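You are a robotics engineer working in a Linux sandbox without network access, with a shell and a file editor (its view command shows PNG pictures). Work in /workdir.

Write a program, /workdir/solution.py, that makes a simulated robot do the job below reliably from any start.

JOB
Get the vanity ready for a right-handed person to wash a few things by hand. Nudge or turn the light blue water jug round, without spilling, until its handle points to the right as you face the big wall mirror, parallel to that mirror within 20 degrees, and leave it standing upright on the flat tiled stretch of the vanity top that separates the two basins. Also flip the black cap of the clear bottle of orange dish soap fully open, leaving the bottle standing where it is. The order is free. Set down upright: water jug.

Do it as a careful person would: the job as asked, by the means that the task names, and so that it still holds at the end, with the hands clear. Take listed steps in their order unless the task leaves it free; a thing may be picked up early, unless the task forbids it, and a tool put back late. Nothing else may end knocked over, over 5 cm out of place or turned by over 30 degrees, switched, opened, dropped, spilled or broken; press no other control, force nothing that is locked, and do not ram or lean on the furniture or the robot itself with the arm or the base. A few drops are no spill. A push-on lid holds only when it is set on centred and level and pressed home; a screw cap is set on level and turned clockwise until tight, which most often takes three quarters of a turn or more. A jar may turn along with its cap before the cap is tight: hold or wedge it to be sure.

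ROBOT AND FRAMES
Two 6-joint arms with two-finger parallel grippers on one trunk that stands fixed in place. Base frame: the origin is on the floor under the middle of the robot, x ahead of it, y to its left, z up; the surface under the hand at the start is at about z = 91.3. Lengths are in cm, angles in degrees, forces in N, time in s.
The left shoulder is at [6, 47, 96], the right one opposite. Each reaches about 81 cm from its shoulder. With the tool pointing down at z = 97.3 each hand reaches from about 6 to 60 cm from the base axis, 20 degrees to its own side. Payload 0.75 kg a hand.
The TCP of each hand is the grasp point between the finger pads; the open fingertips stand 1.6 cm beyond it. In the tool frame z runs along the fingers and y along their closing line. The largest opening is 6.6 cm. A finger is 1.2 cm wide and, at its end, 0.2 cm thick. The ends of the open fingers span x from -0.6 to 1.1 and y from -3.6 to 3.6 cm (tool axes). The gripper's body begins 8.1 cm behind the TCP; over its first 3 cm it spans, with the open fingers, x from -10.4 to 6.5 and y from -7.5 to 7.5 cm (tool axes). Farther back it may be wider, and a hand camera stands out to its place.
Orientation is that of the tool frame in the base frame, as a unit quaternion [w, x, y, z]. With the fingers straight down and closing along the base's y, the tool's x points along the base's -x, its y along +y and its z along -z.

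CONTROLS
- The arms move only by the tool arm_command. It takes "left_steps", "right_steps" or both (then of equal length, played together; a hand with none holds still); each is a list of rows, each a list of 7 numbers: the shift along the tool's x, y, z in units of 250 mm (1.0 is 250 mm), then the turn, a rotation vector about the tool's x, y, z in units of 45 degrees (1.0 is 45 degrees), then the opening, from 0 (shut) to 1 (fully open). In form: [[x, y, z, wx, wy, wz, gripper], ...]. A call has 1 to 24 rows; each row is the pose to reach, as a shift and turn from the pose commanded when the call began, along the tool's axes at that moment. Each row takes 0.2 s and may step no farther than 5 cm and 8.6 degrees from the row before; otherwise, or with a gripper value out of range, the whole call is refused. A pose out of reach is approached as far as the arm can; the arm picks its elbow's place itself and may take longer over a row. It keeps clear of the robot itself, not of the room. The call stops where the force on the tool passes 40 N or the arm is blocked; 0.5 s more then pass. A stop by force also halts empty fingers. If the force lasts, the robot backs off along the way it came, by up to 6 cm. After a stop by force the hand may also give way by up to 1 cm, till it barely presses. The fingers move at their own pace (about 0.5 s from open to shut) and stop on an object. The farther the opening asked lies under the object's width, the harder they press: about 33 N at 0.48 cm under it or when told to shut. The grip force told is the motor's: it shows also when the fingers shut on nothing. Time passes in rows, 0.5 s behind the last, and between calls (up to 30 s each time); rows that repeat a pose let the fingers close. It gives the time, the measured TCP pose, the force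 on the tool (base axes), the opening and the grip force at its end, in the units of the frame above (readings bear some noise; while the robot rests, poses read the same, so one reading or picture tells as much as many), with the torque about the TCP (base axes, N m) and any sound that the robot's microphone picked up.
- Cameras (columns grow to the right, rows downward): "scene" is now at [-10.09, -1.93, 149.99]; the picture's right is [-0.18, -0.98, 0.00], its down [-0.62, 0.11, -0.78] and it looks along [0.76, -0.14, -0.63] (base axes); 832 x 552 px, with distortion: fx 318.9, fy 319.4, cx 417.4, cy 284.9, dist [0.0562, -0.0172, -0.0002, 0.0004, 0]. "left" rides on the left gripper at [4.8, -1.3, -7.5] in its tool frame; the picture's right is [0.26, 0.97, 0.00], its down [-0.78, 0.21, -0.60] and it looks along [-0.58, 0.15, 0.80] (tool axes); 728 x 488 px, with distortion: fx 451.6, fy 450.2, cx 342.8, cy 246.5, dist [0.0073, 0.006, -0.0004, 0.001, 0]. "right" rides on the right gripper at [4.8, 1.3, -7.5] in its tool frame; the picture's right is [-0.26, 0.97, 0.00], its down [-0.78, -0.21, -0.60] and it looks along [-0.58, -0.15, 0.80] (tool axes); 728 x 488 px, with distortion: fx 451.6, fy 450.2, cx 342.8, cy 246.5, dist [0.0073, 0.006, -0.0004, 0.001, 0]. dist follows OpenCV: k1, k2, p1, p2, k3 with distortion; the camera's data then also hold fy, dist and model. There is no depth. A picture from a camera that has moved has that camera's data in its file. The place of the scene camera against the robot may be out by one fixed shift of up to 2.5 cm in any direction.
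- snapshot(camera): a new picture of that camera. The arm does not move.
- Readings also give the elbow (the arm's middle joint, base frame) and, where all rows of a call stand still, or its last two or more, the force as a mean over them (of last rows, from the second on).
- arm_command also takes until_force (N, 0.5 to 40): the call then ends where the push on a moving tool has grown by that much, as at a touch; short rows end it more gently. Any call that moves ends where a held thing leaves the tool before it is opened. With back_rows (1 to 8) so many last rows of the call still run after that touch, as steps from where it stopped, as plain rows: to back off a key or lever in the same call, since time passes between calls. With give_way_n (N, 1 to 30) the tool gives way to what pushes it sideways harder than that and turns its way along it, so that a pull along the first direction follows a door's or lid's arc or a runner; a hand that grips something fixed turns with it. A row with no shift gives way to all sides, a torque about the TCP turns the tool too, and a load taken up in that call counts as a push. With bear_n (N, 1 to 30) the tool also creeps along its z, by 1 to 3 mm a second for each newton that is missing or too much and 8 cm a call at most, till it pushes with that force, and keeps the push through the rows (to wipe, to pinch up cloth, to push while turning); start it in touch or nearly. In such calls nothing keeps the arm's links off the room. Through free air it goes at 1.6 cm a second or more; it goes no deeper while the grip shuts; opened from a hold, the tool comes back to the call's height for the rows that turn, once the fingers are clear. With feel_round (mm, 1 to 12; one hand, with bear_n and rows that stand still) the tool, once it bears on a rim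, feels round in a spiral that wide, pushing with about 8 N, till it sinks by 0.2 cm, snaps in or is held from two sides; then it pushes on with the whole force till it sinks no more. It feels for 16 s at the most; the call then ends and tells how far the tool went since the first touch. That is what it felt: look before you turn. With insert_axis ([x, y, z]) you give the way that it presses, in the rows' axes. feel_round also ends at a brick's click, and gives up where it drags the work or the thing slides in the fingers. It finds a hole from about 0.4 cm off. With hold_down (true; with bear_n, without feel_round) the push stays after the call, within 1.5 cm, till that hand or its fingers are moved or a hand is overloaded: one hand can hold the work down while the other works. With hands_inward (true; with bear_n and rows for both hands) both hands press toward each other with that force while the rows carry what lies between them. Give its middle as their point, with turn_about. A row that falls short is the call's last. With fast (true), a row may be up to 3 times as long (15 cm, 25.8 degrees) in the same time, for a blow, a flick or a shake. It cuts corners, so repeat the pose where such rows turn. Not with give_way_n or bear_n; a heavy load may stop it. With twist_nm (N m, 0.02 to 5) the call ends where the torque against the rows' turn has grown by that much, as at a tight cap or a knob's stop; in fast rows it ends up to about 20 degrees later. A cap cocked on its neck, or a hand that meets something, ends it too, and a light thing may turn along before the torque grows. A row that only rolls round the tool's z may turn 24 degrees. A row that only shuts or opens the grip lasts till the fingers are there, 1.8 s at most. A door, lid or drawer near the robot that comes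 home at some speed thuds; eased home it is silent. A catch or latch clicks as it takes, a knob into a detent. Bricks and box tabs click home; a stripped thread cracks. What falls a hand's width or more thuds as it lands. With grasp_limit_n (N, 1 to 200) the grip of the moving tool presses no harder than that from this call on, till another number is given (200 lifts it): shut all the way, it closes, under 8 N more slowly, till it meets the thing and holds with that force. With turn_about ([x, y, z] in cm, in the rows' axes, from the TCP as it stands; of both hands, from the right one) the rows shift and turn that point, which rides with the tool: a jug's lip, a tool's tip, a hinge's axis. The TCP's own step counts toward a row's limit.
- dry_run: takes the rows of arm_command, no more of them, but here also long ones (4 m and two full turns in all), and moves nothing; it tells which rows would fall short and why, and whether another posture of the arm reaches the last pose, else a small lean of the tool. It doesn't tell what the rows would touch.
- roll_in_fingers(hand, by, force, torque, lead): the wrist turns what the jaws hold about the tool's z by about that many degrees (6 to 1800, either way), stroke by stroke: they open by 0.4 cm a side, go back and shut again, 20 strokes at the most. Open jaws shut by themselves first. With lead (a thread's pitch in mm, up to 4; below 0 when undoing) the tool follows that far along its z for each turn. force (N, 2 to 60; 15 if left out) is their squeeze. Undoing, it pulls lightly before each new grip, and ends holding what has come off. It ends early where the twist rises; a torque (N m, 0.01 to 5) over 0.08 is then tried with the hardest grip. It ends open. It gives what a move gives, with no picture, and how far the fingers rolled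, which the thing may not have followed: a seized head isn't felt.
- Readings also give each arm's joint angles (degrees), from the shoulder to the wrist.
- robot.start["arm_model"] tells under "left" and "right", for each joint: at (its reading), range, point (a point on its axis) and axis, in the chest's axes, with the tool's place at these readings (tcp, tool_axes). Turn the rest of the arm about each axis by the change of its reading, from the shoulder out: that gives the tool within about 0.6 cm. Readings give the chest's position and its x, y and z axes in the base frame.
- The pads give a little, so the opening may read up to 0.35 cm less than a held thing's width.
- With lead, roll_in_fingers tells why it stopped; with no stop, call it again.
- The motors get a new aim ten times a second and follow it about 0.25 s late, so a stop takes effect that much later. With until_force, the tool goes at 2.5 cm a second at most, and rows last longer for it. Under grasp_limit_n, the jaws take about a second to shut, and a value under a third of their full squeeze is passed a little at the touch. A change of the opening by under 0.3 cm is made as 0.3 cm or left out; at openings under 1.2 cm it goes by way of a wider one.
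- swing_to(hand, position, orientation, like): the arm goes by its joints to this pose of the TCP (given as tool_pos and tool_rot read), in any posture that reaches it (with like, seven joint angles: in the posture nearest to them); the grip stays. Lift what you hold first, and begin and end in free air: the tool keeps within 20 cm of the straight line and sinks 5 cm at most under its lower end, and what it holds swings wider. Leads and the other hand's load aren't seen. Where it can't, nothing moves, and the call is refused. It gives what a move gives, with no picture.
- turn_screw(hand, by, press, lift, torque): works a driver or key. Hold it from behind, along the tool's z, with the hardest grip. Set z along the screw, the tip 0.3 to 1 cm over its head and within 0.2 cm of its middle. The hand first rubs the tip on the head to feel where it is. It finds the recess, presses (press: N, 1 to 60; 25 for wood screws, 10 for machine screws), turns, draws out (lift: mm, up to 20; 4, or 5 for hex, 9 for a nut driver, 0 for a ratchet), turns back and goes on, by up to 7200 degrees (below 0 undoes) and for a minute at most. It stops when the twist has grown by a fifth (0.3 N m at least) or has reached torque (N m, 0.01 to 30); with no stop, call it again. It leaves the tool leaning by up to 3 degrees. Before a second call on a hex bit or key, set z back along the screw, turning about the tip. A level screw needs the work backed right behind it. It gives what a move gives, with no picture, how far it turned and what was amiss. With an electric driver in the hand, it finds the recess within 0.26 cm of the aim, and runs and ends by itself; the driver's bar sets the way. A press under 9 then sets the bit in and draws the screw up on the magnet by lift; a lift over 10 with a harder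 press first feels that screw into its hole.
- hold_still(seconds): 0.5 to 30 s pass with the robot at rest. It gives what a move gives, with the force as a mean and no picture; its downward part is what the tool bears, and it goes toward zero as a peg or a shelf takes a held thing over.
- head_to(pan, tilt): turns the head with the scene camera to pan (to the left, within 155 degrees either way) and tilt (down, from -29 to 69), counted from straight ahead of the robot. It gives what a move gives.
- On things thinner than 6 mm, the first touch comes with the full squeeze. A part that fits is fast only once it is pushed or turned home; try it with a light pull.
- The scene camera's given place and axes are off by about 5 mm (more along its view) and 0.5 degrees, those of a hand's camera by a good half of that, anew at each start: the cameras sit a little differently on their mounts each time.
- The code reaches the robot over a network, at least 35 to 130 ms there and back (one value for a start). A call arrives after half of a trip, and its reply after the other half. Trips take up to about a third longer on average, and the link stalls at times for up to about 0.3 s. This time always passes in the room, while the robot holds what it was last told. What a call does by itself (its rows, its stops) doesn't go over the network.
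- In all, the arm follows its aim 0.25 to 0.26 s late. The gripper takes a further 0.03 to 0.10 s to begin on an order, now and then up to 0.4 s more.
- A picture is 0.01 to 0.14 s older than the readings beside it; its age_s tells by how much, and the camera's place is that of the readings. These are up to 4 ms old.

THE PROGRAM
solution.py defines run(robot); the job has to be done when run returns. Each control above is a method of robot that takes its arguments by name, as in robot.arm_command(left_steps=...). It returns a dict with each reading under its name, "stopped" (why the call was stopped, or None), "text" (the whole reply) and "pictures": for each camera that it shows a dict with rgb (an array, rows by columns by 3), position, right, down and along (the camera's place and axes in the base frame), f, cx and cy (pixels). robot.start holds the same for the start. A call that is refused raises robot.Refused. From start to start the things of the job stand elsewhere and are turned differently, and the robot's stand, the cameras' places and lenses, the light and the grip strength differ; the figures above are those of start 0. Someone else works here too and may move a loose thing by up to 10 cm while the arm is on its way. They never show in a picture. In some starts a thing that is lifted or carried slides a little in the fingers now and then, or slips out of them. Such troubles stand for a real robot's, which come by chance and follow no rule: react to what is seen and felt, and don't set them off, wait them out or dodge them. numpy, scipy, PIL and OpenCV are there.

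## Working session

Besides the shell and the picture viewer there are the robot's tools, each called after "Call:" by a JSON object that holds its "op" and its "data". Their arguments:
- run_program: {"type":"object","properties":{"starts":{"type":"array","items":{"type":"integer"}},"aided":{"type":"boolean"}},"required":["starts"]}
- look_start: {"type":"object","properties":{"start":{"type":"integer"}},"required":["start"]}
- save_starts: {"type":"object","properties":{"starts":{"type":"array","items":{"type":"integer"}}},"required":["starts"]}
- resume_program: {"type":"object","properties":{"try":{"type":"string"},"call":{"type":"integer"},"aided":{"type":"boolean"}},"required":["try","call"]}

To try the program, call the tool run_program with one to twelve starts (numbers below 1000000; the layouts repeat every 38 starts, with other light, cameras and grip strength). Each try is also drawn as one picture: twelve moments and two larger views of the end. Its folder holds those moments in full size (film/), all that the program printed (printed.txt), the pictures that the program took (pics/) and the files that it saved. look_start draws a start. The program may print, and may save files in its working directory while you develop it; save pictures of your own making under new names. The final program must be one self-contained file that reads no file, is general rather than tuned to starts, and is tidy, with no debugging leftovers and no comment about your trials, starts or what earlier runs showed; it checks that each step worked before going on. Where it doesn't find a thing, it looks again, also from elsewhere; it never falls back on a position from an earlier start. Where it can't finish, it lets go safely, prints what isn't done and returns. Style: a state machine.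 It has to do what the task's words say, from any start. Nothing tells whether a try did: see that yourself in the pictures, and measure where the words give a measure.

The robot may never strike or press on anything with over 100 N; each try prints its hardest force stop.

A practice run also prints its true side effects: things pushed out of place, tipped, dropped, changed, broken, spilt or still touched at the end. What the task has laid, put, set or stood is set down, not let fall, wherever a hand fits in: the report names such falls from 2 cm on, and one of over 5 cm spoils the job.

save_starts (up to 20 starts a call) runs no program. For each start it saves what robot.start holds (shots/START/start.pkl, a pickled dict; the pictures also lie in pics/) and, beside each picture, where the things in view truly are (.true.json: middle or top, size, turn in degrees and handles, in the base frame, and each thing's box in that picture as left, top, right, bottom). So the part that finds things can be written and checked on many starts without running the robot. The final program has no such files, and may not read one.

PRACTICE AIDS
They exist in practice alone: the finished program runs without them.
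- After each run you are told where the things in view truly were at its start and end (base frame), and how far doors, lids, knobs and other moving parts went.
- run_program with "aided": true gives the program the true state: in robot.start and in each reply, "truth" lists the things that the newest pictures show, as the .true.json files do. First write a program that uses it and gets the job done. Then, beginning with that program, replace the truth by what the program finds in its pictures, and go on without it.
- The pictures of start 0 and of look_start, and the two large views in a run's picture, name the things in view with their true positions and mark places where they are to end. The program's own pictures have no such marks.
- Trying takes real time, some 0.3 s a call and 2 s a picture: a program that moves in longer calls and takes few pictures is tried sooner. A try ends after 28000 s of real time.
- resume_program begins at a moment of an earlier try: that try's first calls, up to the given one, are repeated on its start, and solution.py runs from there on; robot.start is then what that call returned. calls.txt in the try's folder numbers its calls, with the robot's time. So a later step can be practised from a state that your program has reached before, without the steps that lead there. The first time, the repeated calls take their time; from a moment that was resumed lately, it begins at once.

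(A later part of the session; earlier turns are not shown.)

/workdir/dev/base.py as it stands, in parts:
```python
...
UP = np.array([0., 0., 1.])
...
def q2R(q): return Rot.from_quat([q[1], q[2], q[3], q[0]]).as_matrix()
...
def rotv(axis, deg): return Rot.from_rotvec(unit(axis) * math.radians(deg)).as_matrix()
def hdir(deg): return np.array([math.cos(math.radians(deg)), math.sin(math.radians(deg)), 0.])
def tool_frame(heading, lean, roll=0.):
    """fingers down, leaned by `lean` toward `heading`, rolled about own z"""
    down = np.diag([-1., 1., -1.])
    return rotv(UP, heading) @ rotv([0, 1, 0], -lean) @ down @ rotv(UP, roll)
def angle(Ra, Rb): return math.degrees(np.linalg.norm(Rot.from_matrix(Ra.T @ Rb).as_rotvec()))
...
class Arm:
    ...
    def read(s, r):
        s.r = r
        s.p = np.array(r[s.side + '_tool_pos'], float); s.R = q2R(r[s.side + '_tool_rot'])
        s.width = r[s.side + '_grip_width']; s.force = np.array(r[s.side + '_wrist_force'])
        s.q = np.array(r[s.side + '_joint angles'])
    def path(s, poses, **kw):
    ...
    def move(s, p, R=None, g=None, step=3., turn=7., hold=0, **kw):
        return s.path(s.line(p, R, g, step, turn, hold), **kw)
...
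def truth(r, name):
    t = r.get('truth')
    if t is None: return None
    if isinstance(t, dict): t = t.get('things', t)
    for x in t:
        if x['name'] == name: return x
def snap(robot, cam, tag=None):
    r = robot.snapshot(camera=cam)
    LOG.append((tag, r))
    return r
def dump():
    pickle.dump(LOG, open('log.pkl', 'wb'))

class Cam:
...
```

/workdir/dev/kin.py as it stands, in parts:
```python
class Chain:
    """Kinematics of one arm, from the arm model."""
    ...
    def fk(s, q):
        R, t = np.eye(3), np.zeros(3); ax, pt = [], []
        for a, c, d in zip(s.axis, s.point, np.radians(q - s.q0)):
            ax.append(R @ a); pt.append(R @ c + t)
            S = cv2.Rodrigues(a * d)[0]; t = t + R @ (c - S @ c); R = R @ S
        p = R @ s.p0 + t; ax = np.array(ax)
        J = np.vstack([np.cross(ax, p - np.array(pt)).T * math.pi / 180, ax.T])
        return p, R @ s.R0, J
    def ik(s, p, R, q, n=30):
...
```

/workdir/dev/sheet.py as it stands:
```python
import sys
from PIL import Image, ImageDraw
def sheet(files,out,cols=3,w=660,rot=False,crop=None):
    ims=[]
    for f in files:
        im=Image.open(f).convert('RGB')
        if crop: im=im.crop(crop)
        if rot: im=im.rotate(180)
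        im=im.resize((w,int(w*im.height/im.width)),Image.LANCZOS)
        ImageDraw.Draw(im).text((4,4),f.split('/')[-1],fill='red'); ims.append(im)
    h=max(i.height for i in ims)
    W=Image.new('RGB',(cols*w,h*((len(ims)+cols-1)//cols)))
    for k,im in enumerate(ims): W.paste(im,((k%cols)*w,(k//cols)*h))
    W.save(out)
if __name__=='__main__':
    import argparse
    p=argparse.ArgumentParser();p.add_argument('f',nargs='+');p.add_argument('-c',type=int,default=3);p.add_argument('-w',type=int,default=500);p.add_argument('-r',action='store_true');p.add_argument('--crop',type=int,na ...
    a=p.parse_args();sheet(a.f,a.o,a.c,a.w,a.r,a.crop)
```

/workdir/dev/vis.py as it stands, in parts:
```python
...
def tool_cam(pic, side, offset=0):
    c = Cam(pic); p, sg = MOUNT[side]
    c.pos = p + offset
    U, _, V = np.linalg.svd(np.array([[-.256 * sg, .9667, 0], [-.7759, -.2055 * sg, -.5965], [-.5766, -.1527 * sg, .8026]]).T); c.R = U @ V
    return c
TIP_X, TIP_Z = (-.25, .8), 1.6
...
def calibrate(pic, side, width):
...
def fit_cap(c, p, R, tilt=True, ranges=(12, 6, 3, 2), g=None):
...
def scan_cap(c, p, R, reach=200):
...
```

Call:
{"op": "run_program", "data": {"starts": [0], "aided": true}}

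```text
start 0: the program ran to its end; ended at 38 s after 41 calls; force stops 0; side effects: none; picture: runs/005_start0/film.png
truly, at the start (base frame, cm): water jug middle [43.4, 22.8, 98.3], turned 104.0 degrees; dish soap bottle lid middle [57.7, -26.2, 110.7], turned to -0.0 degrees (shut 0.0, open 150.0); grey cleaning cloth middle [32.9, 38.7, 92.6], its own corners [[22.5, 30.3, 86.7], [47.0, 33.9, 93.3], [46.7, 41.8, 89.5], [21.3, 46.4, 87.4]], 36% lying open; dish soap bottle middle [57.8, -26.2, 100.8], turned -62.0 degrees; window side drain stopper middle [48.5, 56.5, 80.1], slid to 0.0 (shut 0.0, open 0.8); doorway side drain stopper middle [48.5, -58.0, 80.1], slid to 0.0 (shut 0.0, open 0.8); measuring tub lid middle [32.4, -88.8, 111.8], turned -60.0 degrees; doorway side hot tap middle [68.8, -47.1, 95.9], turned to 0.0 degrees (shut 0.0, open 80.0); window side cold tap middle [68.8, 47.4, 95.9], turned to 0.0 degrees (shut 0.0, open 80.0); measuring tub middle [32.4, -88.8, 101.3], turned -60.0 degrees
truly, at the end (base frame, cm): water jug middle [43.4, 22.8, 98.3], turned 104.0 degrees; dish soap bottle lid middle [57.8, -26.5, 110.7], turned to -0.0 degrees (shut 0.0, open 150.0); dish soap bottle middle [57.8, -26.5, 100.8], turned -54.0 degrees; grey cleaning cloth middle [32.9, 38.7, 92.6], its own corners [[22.5, 30.3, 86.7], [47.0, 33.9, 93.3], [46.7, 41.8, 89.5], [21.3, 46.4, 87.4]], 36% lying open; doorway side hot tap middle [68.8, -47.1, 95.9], turned to 0.0 degrees (shut 0.0, open 80.0); orange cleaning cloth middle [42.7, -5.1, 94.5], its own corners [[39.4, -18.4, 91.6], [54.2, -6.1, 91.6], [48.4, 3.9, 91.6], [29.4, 0.0, 91.6]], 57% lying open; window side drain stopper middle [48.5, 56.5, 80.1], slid to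 0.0 (shut 0.0, open 0.8); window side cold tap middle [68.8, 47.4, 95.9], turned to 0.0 degrees (shut 0.0, open 80.0)
truly, parts that move: dish soap bottle lid turns from 0 (shut) to 150 (open) degrees: -0 at the start, -0 to 0.1 on the way, -0 at the end; window side drain stopper slides from 0 (shut) to 8 (open) mm: 0 at the start, 0 to 0 on the way, 0 at the end; doorway side drain stopper slides from 0 (shut) to 8 (open) mm: 0 at the start, 0 to 0 on the way, 0 at the end; doorway side hot tap turns from 0 (shut) to 80 (open) degrees: 0 at the start, 0 to 0 on the way, 0 at the end; window side cold tap turns from 0 (shut) to 80 (open) degrees: 0 at the start, 0 to 0 on the way, 0 at the end
.11 0.03 0.06] wind [ 0.4   0.13 -1.78]
up p [ 57.33 -26.47 113.39] e [ 0.4   0.13 -1.78] F [ 4.2  3.4 -5.3] w 4.59 | lid -0.0 bottle ([57.8, -26.2, 100.8], -62.0, 0)
cap [ 57.68 -26.32 111.21] 0.7278481012658228 [ 1.18 -0.54  0.  ] low corner [0.4  0.18 0.57]
   settle [-0.   -0.01 -0.56] wind [ 0.41  0.14 -1.23]
   settle [ 0.07  0.06 -0.09] wind [ 0.34  0.08 -1.14]
   settle [ 0.09  0.05 -0.09] wind [ 0.26  0.03 -1.05]
   settle [ 0.19  0.04 -0.02] wind [ 0.07 -0.01 -1.04]
up p [ 57.26 -26.48 112.97] e [ 0.07 -0.01 -1.04] F [-8.6 -1.3 -9. ] w 4.59 | lid -0.0 bottle ([57.8, -26.2, 100.8], -62.0, 0)
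cap [ 57.66 -26.33 111.19] 0.85625 [ 1.38 -0.73  0.  ] low corner [0.34 0.16 0.18]
   settle [ 0.1   0.   -0.26] wind [-0.03 -0.01 -0.78]
   settle [-0.   -0.01 -0.38] wind [-0.02 -0.   -0.4 ]
   settle [ 0.02 -0.04 -0.36] wind [-0.04  0.03 -0.04]
   settle [ 0.04  0.   -0.31] wind [-0.07  0.03  0.27]
up p [ 57.39 -26.45 113.24] e [-0.07  0.03  0.27] F [-2.8 -1.   2.9] w 4.59 | lid -0.0 bottle ([57.8, -26.2, 100.8], -62.0, 0)
cap [ 57.66 -26.32 111.2 ] 0.7295597484276729 low corner [0.47 0.21 0.47]
shut p [ 57.4  -26.46 113.21] e [-0.06  0.02  0.24] F [-5.5 -3.  -0.3] w 1.88 | lid -0.0 bottle ([57.8, -26.2, 100.8], -62.0, 0)
4 p [ 57.41 -26.47 113.22] e [-0.17 -0.05  0.14] F [-15.   -4.9  -6.5] w 1.88 | lid 0.0 bottle ([57.8, -26.3, 100.8], -62.0, 0)
8 p [ 57.53 -26.35 113.22] e [-0.18  0.    0.05] F [-17.3  -6.6  -8.8] w 1.85 | lid 0.0 bottle ([57.8, -26.3, 100.8], -62.0, 1)
12 p [ 57.7  -26.29 113.19] e [-0.14 -0.01 -0.06] F [-18.9  -8.2 -10.7] w 1.85 | lid 0.1 bottle ([57.8, -26.3, 100.8], -62.0, 1)
16 p [ 57.92 -26.23 113.12] e [-0.06 -0.02 -0.21] F [-21.3  -7.9 -12. ] w 1.85 | lid 0.1 bottle ([57.9, -26.4, 100.8], -63.0, 0)
STOPPED stopped in row 2 (right hand): the held thing left the tool; the commanded pose is now the measured one
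20 p [ 58.28 -26.18 113.09] e [0. 0. 0.] F [16.4  6.6 11.3] w 0.0 | lid -0.0 bottle ([57.6, -26.7, 100.9], -54.0, 2)
24 p [ 57.99 -26.29 114.23] e [-0.27 -0.23  0.79] F [-25.9 -10.7 -16.8] w 0.0 | lid -0.0 bottle ([57.8, -26.5, 100.8], -54.0, 0)
28 p [ 58.01 -26.36 115.58] e [-0.4  -0.38  2.1 ] F [-10.9  -5.5   2.3] w 0.0 | lid -0.0 bottle ([57.6, -26.6, 100.8], -54.0, 1)
open p [ 58.64 -26.05 112.44] e [ 0.23 -0.07 -1.04] F [ 6.3  1.7 -1. ] w 4.62 | lid -0.0 bottle ([57.8, -26.5, 100.8], -54.0, 0)
back p [ 54.26 -28.17 115.67] e [ 0.26  0.16 -0.81] F [26.5 11.6 16.8] w 4.62 | lid -0.0 bottle ([57.8, -26.5, 100.8], -54.0, 0)
```

```bash
cd /workdir; head -22 runs/005_start0/printed.txt; ls runs/005_start0/pics/*right.png; python3 dev/sheet.py -r -w 450 -c 4 --crop 180 0 560 300 $(ls runs/005_start0/pics/*right.png | tail -8)
```

```text
[-0.33 -0.19  0.09] [1. 1. 1. 1.]
cap [ 57.66 -25.88 111.35] 1.0
   settle [0.03 0.03 0.71] wind [-0.21 -0.3  -0.33]
   settle [-0.09 -0.07  0.05] wind [-0.12 -0.23 -0.38]
cap [ 57.68 -26.23 111.2 ] 0.36046511627906974 [ 1.13 -0.15  0.  ] low corner [0.55 0.65 2.25]
   settle [-0.14 -0.36  0.03] wind [ 0.01  0.13 -0.41]
   settle [-0.23 -0.1   0.11] wind [ 0.24  0.24 -0.52]
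   settle [-0.18  0.05  0.8 ] wind [ 0.41  0.19 -1.32]
   settle [-0.13  0.07  0.82] wind [ 0.54  0.12 -2.14]
up p [ 57.58 -26.42 113.32] e [ 0.54  0.12 -2.14] F [9.7 5.  0.9] w 4.59 | lid -0.0 bottle ([57.8, -26.2, 100.8], -62.0, 0)
cap [ 57.67 -26.31 111.21] 0.7073170731707317 [ 1.26 -0.56  0.  ] low corner [0.6  0.22 0.51]
   settle [-0.01 -0.05 -0.31] wind [ 0.55  0.17 -1.83]
   settle [ 0.02 -0.06 -0.15] wind [ 0.54  0.23 -1.68]
   settle [0.03 0.06 0.04] wind [ 0.51  0.17 -1.72]
   settle [0.11 0.03 0.06] wind [ 0.4   0.13 -1.78]
up p [ 57.33 -26.47 113.39] e [ 0.4   0.13 -1.78] F [ 4.2  3.4 -5.3] w 4.59 | lid -0.0 bottle ([57.8, -26.2, 100.8], -62.0, 0)
cap [ 57.68 -26.32 111.21] 0.7278481012658228 [ 1.18 -0.54  0.  ] low corner [0.4  0.18 0.57]
   settle [-0.   -0.01 -0.56] wind [ 0.41  0.14 -1.23]
   settle [ 0.07  0.06 -0.09] wind [ 0.34  0.08 -1.14]
   settle [ 0.09  0.05 -0.09] wind [ 0.26  0.03 -1.05]
   settle [ 0.19  0.04 -0.02] wind [ 0.07 -0.01 -1.04]
up p [ 57.26 -26.48 112.97] e [ 0.07 -0.01 -1.04] F [-8.6 -1.3 -9. ] w 4.59 | lid -0.0 bottle ([57.8, -26.2, 100.8], -62.0, 0)
runs/005_start0/pics/000_right.png
runs/005_start0/pics/002_right.png
runs/005_start0/pics/007_right.png
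runs/005_start0/pics/013_right.png
runs/005_start0/pics/019_right.png
runs/005_start0/pics/024_right.png
runs/005_start0/pics/030_right.png
runs/005_start0/pics/033_right.png
runs/005_start0/pics/043_right.png
runs/005_start0/pics/045_right.png
runs/005_start0/pics/048_right.png
```

View /workdir/view/a.png

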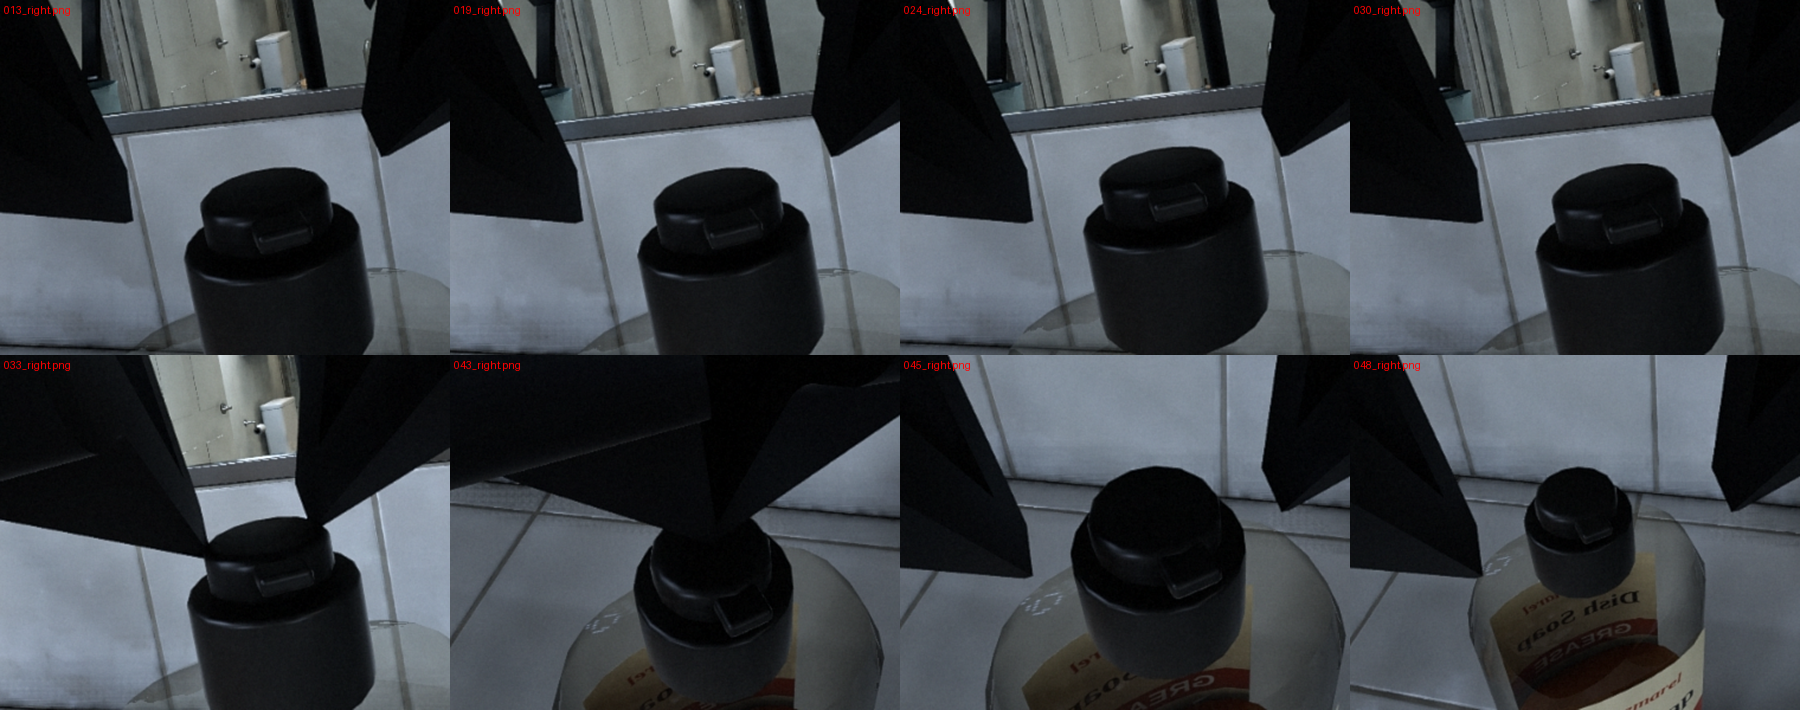

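```bash
cd /workdir/dev; cat > t6.py <<'EOF'
import sys
exec(open('base.py').read()+open('kin.py').read()+open('vis.py').read())
d=pickle.load(open(f'../shots/{sys.argv[2]}/start.pkl','rb'))
L=pickle.load(open(sys.argv[1]+'/log.pkl','rb'))
K={s:Chain(d,s) for s in ('left','right')}; last=None
for tag,r in L:
    if tag!='move': continue
    sd=r['side'];k=K[sd]; q=np.array(r[sd+'_joint angles'])[k.live]
    qm,_=k.ik(np.array(r[sd+'_tool_pos']),q2R(r[sd+'_tool_rot']),q); qc,_=k.ik(r['cp'],r['cR'],q)
    if last is not None: print('dcmd',qc-last[0],'dq',qm-last[1],'err',qm-qc, 'model',np.abs(qm-q).max().round(2))
    last=(qc,qm)
EOF
python3 t6.py ../runs/005_start0 0
```

```text
dcmd [  0.98   2.39   4.21   2.97 -21.43  -1.55] dq [  1.25   2.15   3.72   2.62 -21.29  -0.95] err [-0.03 -0.42 -0.26 -0.73  0.71  0.48] model 0.05
dcmd [ 0.44  4.28 -2.94  0.45 -1.41 -0.12] dq [ 0.37  4.43 -2.15  0.66 -1.56 -0.45] err [-0.1  -0.26  0.53 -0.52  0.56  0.15] model 0.18
dcmd [ 0.08 -0.18 -0.73 -0.25  0.1   0.37] dq [ 0.08 -0.03 -0.78 -0.08 -0.1   0.18] err [-0.11 -0.11  0.48 -0.34  0.36 -0.04] model 0.18
dcmd [-0.48 -0.55  2.41  0.64 -1.65 -0.91] dq [-0.22 -0.03  1.8   0.81 -1.61 -1.07] err [ 0.15  0.41 -0.13 -0.18  0.4  -0.2 ] model 0.08
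dcmd [-0.26 -0.51  0.59 -0.18 -0.04  0.18] dq [-0.32  0.05  0.01  0.11  0.13 -0.19] err [ 0.1   0.97 -0.72  0.11  0.57 -0.57] model 0.25
dcmd [ 0.06 -0.54  0.56 -0.3  -0.15  0.39] dq [-0.02 -0.04  1.1  -0.36 -0.55  0.46] err [ 0.02  1.47 -0.18  0.05  0.17 -0.5 ] model 0.09
dcmd [ 0.07 -0.47 -0.57  0.07  0.4  -0.08] dq [-0.01  0.01 -0.11 -0.02  0.34  0.07] err [-0.06  1.95  0.28 -0.04  0.12 -0.35] model 0.09
dcmd [-0.03 -0.69  1.13  0.45 -1.3  -0.63] dq [ 0.03 -0.61  0.43  0.29 -0.7  -0.23] err [-0.    2.04 -0.41 -0.2   0.72  0.04] model 0.11
dcmd [-0.06 -0.11  0.74  0.17 -0.61 -0.41] dq [-0.05 -0.06  0.4   0.32 -0.3  -0.35] err [ 0.01  2.09 -0.76 -0.05  1.03  0.1 ] model 0.11
dcmd [-0.01 -0.04  0.33 -0.16 -0.31 -0.05] dq [ 0.02 -0.25  0.79 -0.41 -0.8  -0.11] err [ 0.04  1.88 -0.3  -0.31  0.53  0.04] model 0.09
dcmd [-0.03  0.21 -0.46  0.23  0.49  0.09] dq [-0.02 -0.07  0.08  0.3   0.14 -0.1 ] err [ 0.04  1.6   0.24 -0.23  0.18 -0.15] model 0.08
dcmd [-0.01  0.23  0.49  0.12 -0.61 -0.07] dq [-0.02  0.01  0.03  0.16 -0.56 -0.08] err [ 0.04  1.39 -0.23 -0.19  0.23 -0.17] model 0.16
dcmd [ 0.01  0.22  0.45 -0.04 -0.03  0.01] dq [ 0.01 -0.04  0.74 -0.15 -0.31  0.17] err [ 0.04  1.14  0.06 -0.3  -0.05 -0.01] model 0.23
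dcmd [-0.    0.27 -0.31  0.11  0.28 -0.16] dq [ 0.04  0.01 -0.06 -0.11  0.12  0.22] err [ 0.07  0.87  0.31 -0.51 -0.21  0.37] model 0.06
dcmd [-0.04  0.27 -0.26  0.22  0.16 -0.38] dq [-0.04 -0.03  0.02  0.28  0.36 -0.85] err [ 0.08  0.58  0.58 -0.46 -0.01 -0.1 ] model 0.26
dcmd [ 0.    0.24 -0.17 -0.06 -0.26  0.47] dq [ 0.01  0.03 -0.3  -0.02 -0.03  0.52] err [ 0.09  0.36  0.45 -0.42  0.22 -0.04] model 0.16
dcmd [-0.01  0.21  0.14 -0.03 -0.22 -0.07] dq [ 0.    0.03 -0.08 -0.06 -0.32  0.09] err [ 0.11  0.18  0.23 -0.45  0.12  0.12] model 0.1
dcmd [-0.02  0.19  0.21  0.03  0.1  -0.16] dq [-0.   -0.02  0.08  0.17 -0.06 -0.08] err [ 0.12 -0.03  0.09 -0.31 -0.05  0.2 ] model 0.09
dcmd [-0.02  0.21  0.13 -0.14  0.16 -0.08] dq [-0.   -0.02  0.06 -0.14  0.07  0.06] err [ 0.14 -0.26  0.02 -0.31 -0.14  0.34] model 0.14
dcmd [ 0. -0. -0. -0. -0.  0.] dq [ 0.04  0.03 -0.02 -0.22  0.03 -0.11] err [ 0.18 -0.23 -0.01 -0.53 -0.1   0.23] model 0.12
dcmd [ 0.22  2.3  -5.31 -1.85  6.84  1.79] dq [ 0.05  1.93 -4.53 -1.22  6.32  1.31] err [ 0.   -0.6   0.77  0.1  -0.63 -0.25] model 0.19
dcmd [ 0.23  2.69 -5.82 -1.42  7.01  1.36] dq [ 0.33  2.93 -6.18 -1.65  7.57  1.51] err [ 0.1  -0.36  0.41 -0.12 -0.07 -0.1 ] model 0.11
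dcmd [ 0.23  3.12 -6.44 -1.13  7.22  1.06] dq [ 0.14  3.31 -6.57 -0.92  7.42  0.93] err [ 0.01 -0.17  0.28  0.08  0.13 -0.22] model 0.08
dcmd [ 0.23  3.67 -7.31 -0.92  7.56  0.85] dq [ 0.27  3.75 -7.15 -1.16  7.32  1.23] err [ 0.05 -0.09  0.44 -0.16 -0.11  0.16] model 0.09
dcmd [ 0.23  4.44 -8.66 -0.76  8.15  0.7 ] dq [ 0.21  4.46 -8.35 -0.98  7.42  0.61] err [ 0.04 -0.07  0.75 -0.38 -0.84  0.08] model 0.05
dcmd [  0.22   5.93 -11.47  -0.63   9.48   0.62] dq [  0.06   5.06 -12.04  -0.25  10.43   0.53] err [-0.12 -0.94  0.18 -0.    0.11 -0.02] model 0.13
dcmd [  0.21  10.28 -20.09  -0.48  13.53   0.68] dq [  0.1    8.69 -19.45  -0.43  12.     0.65] err [-0.24 -2.52  0.82  0.06 -1.42 -0.05] model 0.1
dcmd [-0.  0. -0.  0.  0. -0.] dq [ 0.03  4.   -1.85  0.13  1.84  0.15] err [-0.21  1.48 -1.03  0.19  0.42  0.1 ] model 1.41
dcmd [ -0.81 -17.12  24.08   0.25  -6.67  -1.06] dq [ -0.57 -18.47  26.51   0.14  -8.25  -1.08] err [ 0.03  0.13  1.41  0.07 -1.17  0.08] model 0.09
```

```bash
cd /workdir/dev; cat > e3.py <<'EOF'
def run(robot):
    c = np.array(truth(robot.start, 'dish soap bottle')['centre']) + 9.5 * UP
    A = Arm(robot, 'right'); u = hdir(28); K = Chain(robot.start, 'right')
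    R = tool_frame(28, 55)
    A.move(c - 5 * u + 6 * UP, R, hold=1)
    q0, _ = K.ik(A.cp, A.cR, A.q[K.live]); cur = q0.copy()
    def go(d, n, hold=1):
        nonlocal cur
        q = q0 + d
        ps = [K.fk(cur + (q - cur) * k / n)[:2] + (1.,) for k in range(1, n + 1)]
        A.path(ps + [ps[-1]] * hold); cur = q
        qm, _ = K.ik(A.p, A.R, q)
        print('cmd', q - q0, 'n', n, 'q', qm - q0, 'err', qm - q, 'F', A.force)
    s = np.array([1, 1, -1, 1, 1, 1.])
    for a, n in [(3, 4), (0, 4), (-3, 4), (0, 4), (3, 1), (0, 1), (-3, 1), (0, 1), (3, 12), (0, 12), (-3, 12), (0, 12)]: go(a * s, n)
    for a in [.3, .6, .9, 1.2, 1.5, 1.8, 1.9, 2., 2.1, 2.2, 2.2, 2.2, 1.9, 1.6, 1.3, 1., .7, .4, .1, -.2, -.5, -.8, -1.1]: go(a * s, 2)
    dump()
EOF
cat base.py kin.py vis.py e3.py > ../solution.py
```

```text
(no output)
```

Call:
{"op": "run_program", "data": {"starts": [1], "aided": true}}

```text
start 1: the program ran to its end; ended at 52 s after 36 calls; force stops 0; side effects: none; picture: runs/006_start1/film.png
truly, at the start (base frame, cm): water jug middle [47.8, 15.9, 98.3], turned -160.0 degrees; dish soap bottle lid middle [62.7, -31.2, 110.7], turned to -0.0 degrees (shut 0.0, open 150.0); grey cleaning cloth middle [37.9, 33.7, 92.6], its own corners [[27.5, 25.3, 86.7], [52.0, 28.9, 93.3], [51.7, 36.8, 89.5], [26.3, 41.4, 87.4]], 36% lying open; dish soap bottle middle [62.8, -31.2, 100.8], turned -62.0 degrees; window side drain stopper middle [53.5, 51.5, 80.1], slid to 0.0 (shut 0.0, open 0.8)
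truly, at the end (base frame, cm): water jug middle [47.8, 15.9, 98.3], turned -160.0 degrees; dish soap bottle lid middle [62.7, -31.2, 110.7], turned to -0.0 degrees (shut 0.0, open 150.0); dish soap bottle middle [62.8, -31.2, 100.8], turned -62.0 degrees; grey cleaning cloth middle [37.9, 33.7, 92.6], its own corners [[27.5, 25.3, 86.7], [52.0, 28.9, 93.3], [51.7, 36.8, 89.5], [26.3, 41.4, 87.4]], 36% lying open; doorway side hot tap middle [73.8, -52.1, 95.9], turned to 0.0 degrees (shut 0.0, open 80.0); orange cleaning cloth middle [47.7, -10.1, 94.5], its own corners [[44.4, -23.4, 91.6], [59.2, -11.1, 91.6], [53.4, -1.1, 91.6], [34.4, -5.0, 91.6]], 57% lying open; window side drain stopper middle [53.5, 51.5, 80.1], slid to 0.0 (shut 0.0, open 0.8)
truly, parts that move: dish soap bottle lid turns from 0 (shut) to 150 (open) degrees: -0 at the start, -0 to -0 on the way, -0 at the end; window side drain stopper slides from 0 (shut) to 8 (open) mm: 0 at the start, 0 to 0 on the way, 0 at the end; doorway side hot tap turns from 0 (shut) to 80 (open) degrees: 0 at the start, 0 to 0 on the way, 0 at the end; doorway side drain stopper slides from 0 (shut) to 8 (open) mm: 0 at the start, 0 to 0 on the way, 0 at the end; doorway side cold tap turns from 0 (shut) to 80 (open) degrees: 0 at the start, 0 to 0 on the way, 0 at the end
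 [ 1.7   1.49 -1.12  1.34  1.83  1.95] err [-0.1  -0.31  0.68 -0.46  0.03  0.15] F [-17.9  -2.7 -10.6]
cmd [ 1.9  1.9 -1.9  1.9  1.9  1.9] n 2 q [ 1.96  1.46 -1.13  1.16  1.75  2.39] err [ 0.06 -0.44  0.77 -0.74 -0.15  0.49] F [-11.7  -3.7  -5.7]
cmd [ 2.  2. -2.  2.  2.  2.] n 2 q [ 2.14  1.6  -1.24  1.77  1.81  1.94] err [ 0.14 -0.4   0.76 -0.23 -0.19 -0.06] F [-10.   -1.7  -3. ]
cmd [ 2.1  2.1 -2.1  2.1  2.1  2.1] n 2 q [ 2.12  1.82 -1.47  1.97  2.24  1.86] err [ 0.02 -0.28  0.63 -0.13  0.14 -0.24] F [-18.2  -2.4 -10.2]
cmd [ 2.2  2.2 -2.2  2.2  2.2  2.2] n 2 q [ 2.25  1.89 -1.58  1.7   2.32  2.28] err [ 0.05 -0.31  0.62 -0.5   0.12  0.08] F [-14.1  -2.9  -6.9]
cmd [ 2.2  2.2 -2.2  2.2  2.2  2.2] n 2 q [ 2.23  1.87 -1.52  1.86  2.19  2.  ] err [ 0.03 -0.33  0.68 -0.34 -0.01 -0.2 ] F [-12.6  -2.9  -5.6]
cmd [ 2.2  2.2 -2.2  2.2  2.2  2.2] n 2 q [ 2.23  1.89 -1.59  1.85  2.24  2.02] err [ 0.03 -0.31  0.61 -0.35  0.04 -0.18] F [-10.7  -2.5  -4.9]
cmd [ 1.9  1.9 -1.9  1.9  1.9  1.9] n 2 q [ 2.1   1.98 -1.71  1.52  2.24  2.31] err [ 0.2   0.08  0.19 -0.38  0.34  0.41] F [-5.6 -0.5 -3.7]
cmd [ 1.6  1.6 -1.6  1.6  1.6  1.6] n 2 q [ 1.63  1.96 -1.67  1.64  2.17  1.49] err [ 0.03  0.36 -0.07  0.04  0.57 -0.11] F [ 2.7 -0.2  3.1]
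cmd [ 1.3  1.3 -1.3  1.3  1.3  1.3] n 2 q [ 1.48  1.97 -1.69  1.14  1.84  1.55] err [ 0.18  0.67 -0.39 -0.16  0.54  0.25] F [7.4 2.  5.9]
cmd [ 1.  1. -1.  1.  1.  1.] n 2 q [ 1.12  1.91 -1.11  1.06  1.07  1.05] err [ 0.12  0.91 -0.11  0.06  0.07  0.05] F [7.7 1.5 4.9]
cmd [ 0.7  0.7 -0.7  0.7  0.7  0.7] n 2 q [ 0.81  1.92 -0.75  0.84  0.7   0.58] err [ 0.11  1.22 -0.05  0.14 -0.   -0.12] F [11.5  1.3  5.2]
cmd [ 0.4  0.4 -0.4  0.4  0.4  0.4] n 2 q [ 0.49  1.94 -0.83  0.45  0.9   0.36] err [ 0.09  1.54 -0.43  0.05  0.5  -0.04] F [15.2  1.5  6.9]
cmd [ 0.1  0.1 -0.1  0.1  0.1  0.1] n 2 q [ 0.19  1.85 -0.5  -0.23  0.53  0.36] err [ 0.09  1.75 -0.4  -0.33  0.43  0.26] F [15.5  3.2  4.5]
cmd [-0.2 -0.2  0.2 -0.2 -0.2 -0.2] n 2 q [-0.26  1.55 -0.03  0.05  0.26 -0.46] err [-0.06  1.75 -0.23  0.25  0.46 -0.26] F [19.   2.9  8.6]
cmd [-0.5 -0.5  0.5 -0.5 -0.5 -0.5] n 2 q [-0.52  1.25  0.12 -0.3   0.17 -0.44] err [-0.02  1.75 -0.38  0.2   0.67  0.06] F [20.5  3.   8.3]
cmd [-0.8 -0.8  0.8 -0.8 -0.8 -0.8] n 2 q [-0.59  1.02  0.36 -1.2  -0.38 -0.29] err [ 0.21  1.82 -0.44 -0.4   0.42  0.51] F [19.7  3.4  8. ]
cmd [-1.1 -1.1  1.1 -1.1 -1.1 -1.1] n 2 q [-1.09  0.75  0.37 -1.58 -0.42 -0.76] err [ 0.01  1.85 -0.73 -0.48  0.68  0.34] F [19.7  2.7  8.4]
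```

```bash
cd /workdir; cat $(ls -d runs/* | tail -1)/printed.txt | head -16
```

```text
cmd [ 3.  3. -3.  3.  3.  3.] n 4 q [ 2.81  2.64 -2.13  2.67  3.02  2.8 ] err [-0.19 -0.36  0.87 -0.33  0.02 -0.2 ] F [-17.8  -3.2 -11. ]
cmd [0. 0. 0. 0. 0. 0.] n 4 q [ 0.03  1.69 -0.19  0.15  0.48 -0.27] err [ 0.03  1.69 -0.19  0.15  0.48 -0.27] F [20.5  2.5  9.1]
cmd [-3. -3.  3. -3. -3. -3.] n 4 q [-2.81 -1.25  2.38 -3.39 -2.38 -2.69] err [ 0.19  1.75 -0.62 -0.39  0.62  0.31] F [17.2  2.3  6.9]
cmd [0. 0. 0. 0. 0. 0.] n 4 q [-0.32 -0.39  1.01 -0.07 -0.14 -0.29] err [-0.32 -0.39  1.01 -0.07 -0.14 -0.29] F [-16.9  -2.   -9.8]
cmd [ 3.  3. -3.  3.  3.  3.] n 1 q [ 3.1   2.63 -2.45  2.11  2.96  3.57] err [ 0.1  -0.37  0.55 -0.89 -0.04  0.57] F [-18.1  -3.9  -9.8]
cmd [0. 0. 0. 0. 0. 0.] n 1 q [ 0.5   1.27  0.43 -0.41 -0.05  0.67] err [ 0.5   1.27  0.43 -0.41 -0.05  0.67] F [20.   2.9  8.4]
cmd [-3. -3.  3. -3. -3. -3.] n 1 q [-2.89 -2.01  3.75 -2.61 -2.84 -3.31] err [ 0.11  0.99  0.75  0.39  0.16 -0.31] F [19.2  2.3  8.2]
cmd [0. 0. 0. 0. 0. 0.] n 1 q [-0.22 -0.81  1.24 -0.55  0.12 -0.27] err [-0.22 -0.81  1.24 -0.55  0.12 -0.27] F [-17.2  -3.  -10.6]
cmd [ 3.  3. -3.  3.  3.  3.] n 12 q [ 3.04  2.59 -2.27  2.26  2.78  3.1 ] err [ 0.04 -0.41  0.73 -0.74 -0.22  0.1 ] F [-14.3  -4.4  -7.4]
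cmd [0. 0. 0. 0. 0. 0.] n 12 q [ 0.04  1.88 -0.46  0.15  0.58 -0.07] err [ 0.04  1.88 -0.46  0.15  0.58 -0.07] F [19.2  2.7  7.6]
cmd [-3. -3.  3. -3. -3. -3.] n 12 q [-2.94 -1.15  2.54 -2.79 -2.62 -3.18] err [ 0.06  1.85 -0.46  0.21  0.38 -0.18] F [18.9  2.   7.6]
cmd [0. 0. 0. 0. 0. 0.] n 12 q [-0.25 -0.26  0.7  -0.26  0.14 -0.56] err [-0.25 -0.26  0.7  -0.26  0.14 -0.56] F [-15.9  -2.9  -9.1]
cmd [ 0.3  0.3 -0.3  0.3  0.3  0.3] n 2 q [0.22 0.13 0.17 0.1  0.46 0.14] err [-0.08 -0.17  0.47 -0.2   0.16 -0.16] F [-17.2  -2.2 -10.4]
cmd [ 0.6  0.6 -0.6  0.6  0.6  0.6] n 2 q [0.64 0.26 0.12 0.08 0.38 0.81] err [ 0.04 -0.34  0.72 -0.52 -0.22  0.21] F [-14.3  -2.9  -7.1]
cmd [ 0.9  0.9 -0.9  0.9  0.9  0.9] n 2 q [ 0.74  0.64 -0.3   0.7   0.83  0.78] err [-0.16 -0.26  0.6  -0.2  -0.07 -0.12] F [-13.1  -2.   -6.6]
cmd [ 1.2  1.2 -1.2  1.2  1.2  1.2] n 2 q [ 1.14  0.8  -0.36  0.74  0.88  1.3 ] err [-0.06 -0.4   0.84 -0.46 -0.32  0.1 ] F [-9.8 -2.6 -4. ]
```

```bash
cd /workdir/dev; cat > t6.py <<'EOF'
import sys
exec(open('base.py').read()+open('kin.py').read()+open('vis.py').read())
d=pickle.load(open(f'../shots/{sys.argv[2]}/start.pkl','rb'))
L=pickle.load(open(sys.argv[1]+'/log.pkl','rb'))
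K={s:Chain(d,s) for s in ('left','right')}; last=None
for tag,r in L:
    if tag!='move': continue
    sd=r['side'];k=K[sd]; q=np.array(r[sd+'_joint angles'])[k.live]
    qc,_=k.ik(r['cp'],r['cR'],q); p,R,_=k.fk(q)
    if last is not None: print('dcmd',qc-last[0],'dq',q-last[1],'err',q-qc, 'fk-read',p-r[sd+'_tool_pos'])
    last=(qc,q)
EOF
python3 t6.py ../runs/006_start1 1
```

```text
dcmd [ 3.    2.99 -2.99  3.    3.    3.  ] dq [ 2.9  3.4 -3.7  2.9  2.8  2.9] err [-0.15 -0.34  0.86 -0.49 -0.05 -0.01] fk-read [ 0.02  0.   -0.01]
dcmd [-3.   -2.99  2.99 -3.   -3.   -3.  ] dq [-2.8 -0.9  1.9 -2.6 -2.4 -3. ] err [ 0.05  1.75 -0.23 -0.09  0.55 -0.01] fk-read [ 0.01 -0.03 -0.06]
dcmd [-3. -3.  3. -3. -3. -3.] dq [-2.8 -3.   2.6 -3.4 -2.9 -2.6] err [ 0.25  1.75 -0.63 -0.49  0.65  0.39] fk-read [-0.01  0.03 -0.01]
dcmd [ 3.    2.99 -2.99  3.    3.    3.  ] dq [ 2.5  0.8 -1.4  3.3  2.2  2.5] err [-0.25 -0.44  0.96 -0.19 -0.14 -0.11] fk-read [-0.03  0.04  0.07]
dcmd [ 3.    3.   -3.01  2.99  3.    3.01] dq [ 3.4  3.1 -3.5  2.3  3.2  3.7] err [ 0.15 -0.35  0.47 -0.88  0.05  0.58] fk-read [-0.02  0.05  0.02]
dcmd [-3.   -3.    3.   -2.99 -3.   -3.  ] dq [-2.7 -1.4  3.  -2.5 -3.1 -2.9] err [ 0.45  1.25  0.47 -0.39 -0.05  0.69] fk-read [-0.   -0.04 -0.01]
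dcmd [-3. -3.  3. -3. -3. -3.] dq [-3.3 -3.3  3.3 -2.4 -2.8 -3.9] err [ 0.15  0.95  0.77  0.21  0.15 -0.21] fk-read [-0.01 -0.    0.01]
dcmd [ 3.    2.99 -2.99  3.    3.    3.  ] dq [ 2.7  1.3 -2.7  2.1  3.1  3.1] err [-0.15 -0.74  1.06 -0.69  0.25 -0.11] fk-read [0.01 0.05 0.03]
dcmd [ 3.    3.   -3.01  3.    3.    3.  ] dq [ 3.2  3.3 -3.3  3.   2.6  3.1] err [ 0.05 -0.45  0.77 -0.69 -0.15 -0.01] fk-read [-0.04  0.02 -0.01]
dcmd [-3. -3.  3. -3. -3. -3.] dq [-3.  -0.7  1.7 -2.2 -2.2 -3. ] err [ 0.05  1.85 -0.53  0.11  0.65 -0.01] fk-read [-0.01  0.    0.06]
dcmd [-3. -3.  3. -3. -3. -3.] dq [-3.  -3.   3.  -2.9 -3.2 -3.1] err [ 0.05  1.85 -0.53  0.21  0.45 -0.11] fk-read [-0.   -0.    0.04]
dcmd [ 3.    2.99 -2.99  3.01  3.    2.99] dq [ 2.7  0.9 -1.7  2.4  2.5  2.7] err [-0.25 -0.24  0.76 -0.39 -0.05 -0.41] fk-read [ 0.04 -0.05 -0.03]
dcmd [ 0.3  0.3 -0.3  0.3  0.3  0.3] dq [ 0.5  0.4 -0.5  0.5  0.4  0.6] err [-0.05 -0.15  0.57 -0.19  0.05 -0.11] fk-read [ 0.01  0.02 -0.07]
dcmd [ 0.3  0.3 -0.3  0.3  0.3  0.3] dq [ 0.4  0.1 -0.1  0.   0.   0.6] err [ 0.05 -0.35  0.76 -0.49 -0.25  0.19] fk-read [-0.01  0.01 -0.02]
dcmd [ 0.3  0.3 -0.3  0.3  0.3  0.3] dq [ 0.1  0.4 -0.5  0.7  0.6 -0.1] err [-0.15 -0.25  0.57 -0.09  0.05 -0.21] fk-read [-0.03  0.04 -0.01]
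dcmd [ 0.3  0.3 -0.3  0.3  0.3  0.3] dq [ 0.4  0.2 -0.1 -0.1  0.   0.6] err [-0.05 -0.35  0.76 -0.49 -0.25  0.09] fk-read [ 0.01  0.02 -0.02]
dcmd [ 0.3  0.3 -0.3  0.3  0.3  0.3] dq [ 0.3  0.4 -0.5  0.5  0.5  0.1] err [-0.05 -0.25  0.57 -0.29 -0.05 -0.11] fk-read [ 0.01  0.06 -0.04]
dcmd [ 0.3  0.3 -0.3  0.3  0.3  0.3] dq [ 0.3  0.3 -0.3  0.   0.4  0.7] err [-0.05 -0.25  0.57 -0.58  0.05  0.28] fk-read [0.02 0.02 0.01]
dcmd [ 0.1  0.1 -0.1  0.1  0.1  0.1] dq [0.2 0.  0.  0.  0.  0.3] err [ 0.05 -0.35  0.67 -0.68 -0.05  0.48] fk-read [ 0.02  0.01 -0.03]
dcmd [ 0.1  0.1 -0.1  0.1  0.1  0.1] dq [ 0.2  0.1 -0.1  0.5  0.1 -0.4] err [ 0.15 -0.35  0.67 -0.29 -0.05 -0.01] fk-read [-0.01  0.01 -0.02]
dcmd [ 0.1  0.1 -0.1  0.1  0.1  0.1] dq [ 0.   0.2 -0.2  0.2  0.3 -0.1] err [ 0.05 -0.25  0.57 -0.19  0.15 -0.21] fk-read [0.01 0.02 0.01]
dcmd [ 0.1  0.1 -0.1  0.1  0.1  0.1] dq [ 0.1  0.   0.  -0.1  0.   0.2] err [ 0.05 -0.35  0.67 -0.39  0.05 -0.11] fk-read [-0.01  0.02  0.03]
dcmd [ 0.  0. -0. -0.  0.  0.] dq [ 0.   0.1 -0.1  0.   0.   0. ] err [ 0.05 -0.25  0.57 -0.39  0.05 -0.11] fk-read [ 0.03  0.02 -0.01]
dcmd [0. 0. 0. 0. 0. 0.] dq [0. 0. 0. 0. 0. 0.] err [ 0.05 -0.25  0.57 -0.39  0.05 -0.11] fk-read [ 0.02  0.02 -0.03]
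dcmd [-0.3  -0.3   0.3  -0.31 -0.3  -0.29] dq [-0.2  0.  -0.1 -0.3  0.   0.2] err [ 0.15  0.05  0.17 -0.38  0.35  0.38] fk-read [ 0.   -0.05  0.04]
dcmd [-0.3  -0.3   0.3  -0.29 -0.3  -0.31] dq [-0.4  0.   0.   0.   0.  -0.7] err [ 0.05  0.35 -0.13 -0.09  0.65 -0.01] fk-read [-0.02 -0.    0.02]
dcmd [-0.3  -0.3   0.3  -0.31 -0.3  -0.29] dq [-0.2  0.   0.  -0.4 -0.4  0. ] err [ 0.15  0.65 -0.43 -0.18  0.55  0.28] fk-read [ 0.01 -0.04  0.05]
dcmd [-0.3  -0.3   0.3  -0.29 -0.3  -0.31] dq [-0.3  0.   0.5 -0.1 -0.7 -0.5] err [ 0.15  0.95 -0.23  0.01  0.15  0.09] fk-read [0.01 0.03 0.03]
dcmd [-0.3 -0.3  0.3 -0.3 -0.3 -0.3] dq [-0.4  0.   0.4 -0.2 -0.3 -0.4] err [ 0.05  1.25 -0.13  0.11  0.15 -0.01] fk-read [ 0.   -0.05  0.  ]
dcmd [-0.3 -0.3  0.3 -0.3 -0.3 -0.3] dq [-0.2  0.   0.  -0.5  0.  -0.2] err [ 0.15  1.55 -0.43 -0.09  0.45  0.09] fk-read [ 0.    0.02 -0.01]
dcmd [-0.3 -0.3  0.3 -0.3 -0.3 -0.3] dq [-0.4 -0.1  0.2 -0.5 -0.2 -0.1] err [ 0.05  1.75 -0.53 -0.29  0.55  0.29] fk-read [ 0.   -0.02  0.07]
dcmd [-0.3 -0.3  0.3 -0.3 -0.3 -0.3] dq [-0.4 -0.3  0.5  0.1 -0.2 -0.8] err [-0.05  1.75 -0.33  0.11  0.65 -0.21] fk-read [-0.03 -0.01  0.02]
dcmd [-0.3 -0.3  0.3 -0.3 -0.3 -0.3] dq [-0.2 -0.3  0.2 -0.3 -0.3  0.1] err [ 0.05  1.75 -0.43  0.11  0.65  0.19] fk-read [0.   0.04 0.03]
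dcmd [-0.3 -0.3  0.3 -0.3 -0.3 -0.3] dq [-0.2 -0.2  0.2 -0.8 -0.4 -0.1] err [ 0.15  1.85 -0.53 -0.39  0.55  0.39] fk-read [ 0.01 -0.04  0.02]
dcmd [-0.3 -0.3  0.3 -0.3 -0.3 -0.3] dq [-0.4 -0.3  0.1 -0.5 -0.2 -0.2] err [ 0.05  1.85 -0.73 -0.59  0.65  0.49] fk-read [ 0.    0.01 -0.01]
```

```bash
cd /workdir/dev; cat > arm2.py <<'EOF'

class Arm2(Arm):
    def __init__(s, robot, side, start=None):
        Arm.__init__(s, robot, side)
        s.K = Chain(start or robot.start, side)
        s.lag = {1: np.array([-.1, -.3, -.45, -.3, -.1, -.1]), -1: np.array([.1, 1.8, .65, .1, .5, .1])}
        s.qc = s.joints()
    def joints(s): return s.q[s.K.live].astype(float)
    def pose(s): return s.K.fk(s.joints())[:2]
    def follow(s, poses, hold=1, dead=.08, **kw):
        """poses: true wishes (p, R, g); commands lead each joint by its lag"""
        q_start = s.joints(); q = q_start.copy(); ref = q.copy()
        qc, _ = s.K.ik(s.cp, s.cR, q); out = []; sign = np.zeros(6); run = np.zeros(6)
        for p, R, g in poses:
            q, err = s.K.ik(p, R, q)
            if err > .1: print('IK short', err)
            for j in range(6):
                d = q[j] - ref[j]
                if abs(d) > dead or d * sign[j] > 0:
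                    sg = int(np.sign(d)); run[j] = run[j] + abs(d) if sg == sign[j] else abs(d)
                    sign[j] = sg; ref[j] = q[j]; qc[j] = q[j] - s.lag[sg][j]
            out.append(s.K.fk(qc)[:2] + (g,))
        full = []; cp, cR = s.cp, s.cR
        for p, R, g in out:
            n = max(1, math.ceil(np.linalg.norm(p - cp) / 4.8), math.ceil(angle(cR, R) / 8.3)); rv = Rot.from_matrix(cR.T @ R).as_rotvec()
            full += [(cp + (p - cp) * k / n, cR @ Rot.from_rotvec(rv * k / n).as_matrix(), g) for k in range(1, n + 1)]; cp, cR = p, R
        r = s.path(full + [full[-1]] * hold, **kw)
        s.sign, s.moved, s.err = sign, s.joints() - q_start, s.joints() - qc
        return r
    def learn(s):
        for j in range(6):
            if s.sign[j]:
                sg = int(s.sign[j]); miss = s.err[j] - s.lag[sg][j]
                if s.moved[j] * sg > .15 or miss * sg < 0: s.lag[sg][j] += .5 * np.clip(miss, -1, 1)
    def glide(s, p, R=None, g=None, step=2., turn=5., rows=2, free=True, **kw):
        p0, R0 = s.pose(); R = R0 if R is None else R; g = s.grip if g is None else g
        rv = Rot.from_matrix(R0.T @ R).as_rotvec()
        n = max(rows, math.ceil(np.linalg.norm(p - p0) / step), math.ceil(math.degrees(np.linalg.norm(rv)) / turn))
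        r = s.follow([(p0 + (p - p0) * k / n, R0 @ Rot.from_rotvec(rv * k / n).as_matrix(), g) for k in range(1, n + 1)], **kw)
        if free and not r['stopped']: s.learn()
        return r
    def place(s, point, local, R, tol=.08, n=6, verbose=False):
        """bring the tool-fixed point `local` to `point`"""
        for i in range(n):
            p, Rn = s.pose(); e = point - (p + Rn @ local)
            if verbose: print('    place', e, round(angle(Rn, R), 1))
            if np.all(np.abs(e) < tol) and angle(Rn, R) < 3: return True
            Rg = R if angle(Rn, R) > 1.5 else Rn
            s.glide(point - Rg @ local, Rg, step=.7)
        return False
def hand_view(robot, side, off, tag=None):
    r = snap(robot, side, tag); pic = r['pictures'][side]
    w = Cam(pic); c = tool_cam(pic, side); Rt = w.R @ c.R.T; pt = w.pos - Rt @ c.pos; w.pos = pt + Rt @ (c.pos + off)
    return w, pt, Rt, r
def state(A, tag):
    b = truth(A.r, 'dish soap bottle'); l = truth(A.r, 'dish soap bottle lid')
    print(tag, 'p', A.p, 'e', A.p - A.cp, 'w', A.width, '| lid', l and l['now'], 'bottle', b and (b['centre'], b['yaw'], b['tilt']))
EOF
cat > e4.py <<'EOF'
def run(robot):
    off, good = calibrate(robot.start['pictures']['right'], 'right', 6.6); print(off, good)
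    c = np.array(truth(robot.start, 'dish soap bottle')['centre']) + 9.5 * UP
    A = Arm2(robot, 'right'); u = hdir(28); lean = 55
    R = tool_frame(28, 35)
    A.glide(c - 8 * u + 6 * UP, R, step=3)
    w, pt, Rt, r = hand_view(robot, 'right', off, 'far')
    sc, c = scan_cap(w, c, np.eye(3)); c, Rc, q = fit_cap(w, c, np.eye(3)); print('cap', c, q)
    R = tool_frame(28, lean)
    low = np.array([TIP_X[1], 0, TIP_Z])
    def goal(c, up): return c + .4 * u + (.08 + up) * UP
    A.glide(goal(c, 2.) - 2 * u - R @ low, R, g=.7)
    for up in (.8, 0, 0):
        w, pt, Rt, r = hand_view(robot, 'right', off, 'near')
        c, Rc, q = fit_cap(w, c, np.eye(3)); print('cap', c, q, 'low corner', pt + Rt @ low - c, 'fk', A.pose()[0] - pt)
        A.place(goal(c, up), low, R, tol=.1 if up == 0 else .3, verbose=True)
    w, pt, Rt, r = hand_view(robot, 'right', off, 'pre')
    c, Rc, q = fit_cap(w, c, np.eye(3)); print('cap', c, q, 'low corner', pt + Rt @ low - c, A.lag)
    A.move(A.cp, g=0, hold=5); state(A, 'shut'); snap(robot, 'right', 'shut')
    h = c + 1.25 * u + .1 * UP; a = np.cross(UP, u); p0, R0 = A.pose()
    for th in (3, 6, 9, 12, 15, 18, 21, 24):
        S = rotv(a, th); r = A.glide(h + S @ (p0 - h), S @ R0, free=False); state(A, th)
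        if r['stopped']: break
    snap(robot, 'right', 'turned')
    p0, R0 = A.pose()
    for z in (.3, .6, .9, 1.2):
        r = A.glide(p0 + z * UP, R0, free=False); state(A, z)
    snap(robot, 'right', 'lifted')
    A.glide(p0, R0, free=False); state(A, 'down')
    A.move(A.cp, g=.7, hold=4); state(A, 'open'); snap(robot, 'right', 'open')
    A.move(A.cp - 5 * u + 3 * UP, hold=1); state(A, 'back'); snap(robot, 'right', 'back')
    dump()
EOF
cat base.py kin.py vis.py arm2.py e4.py > ../solution.py
```

```text
(no output)
```

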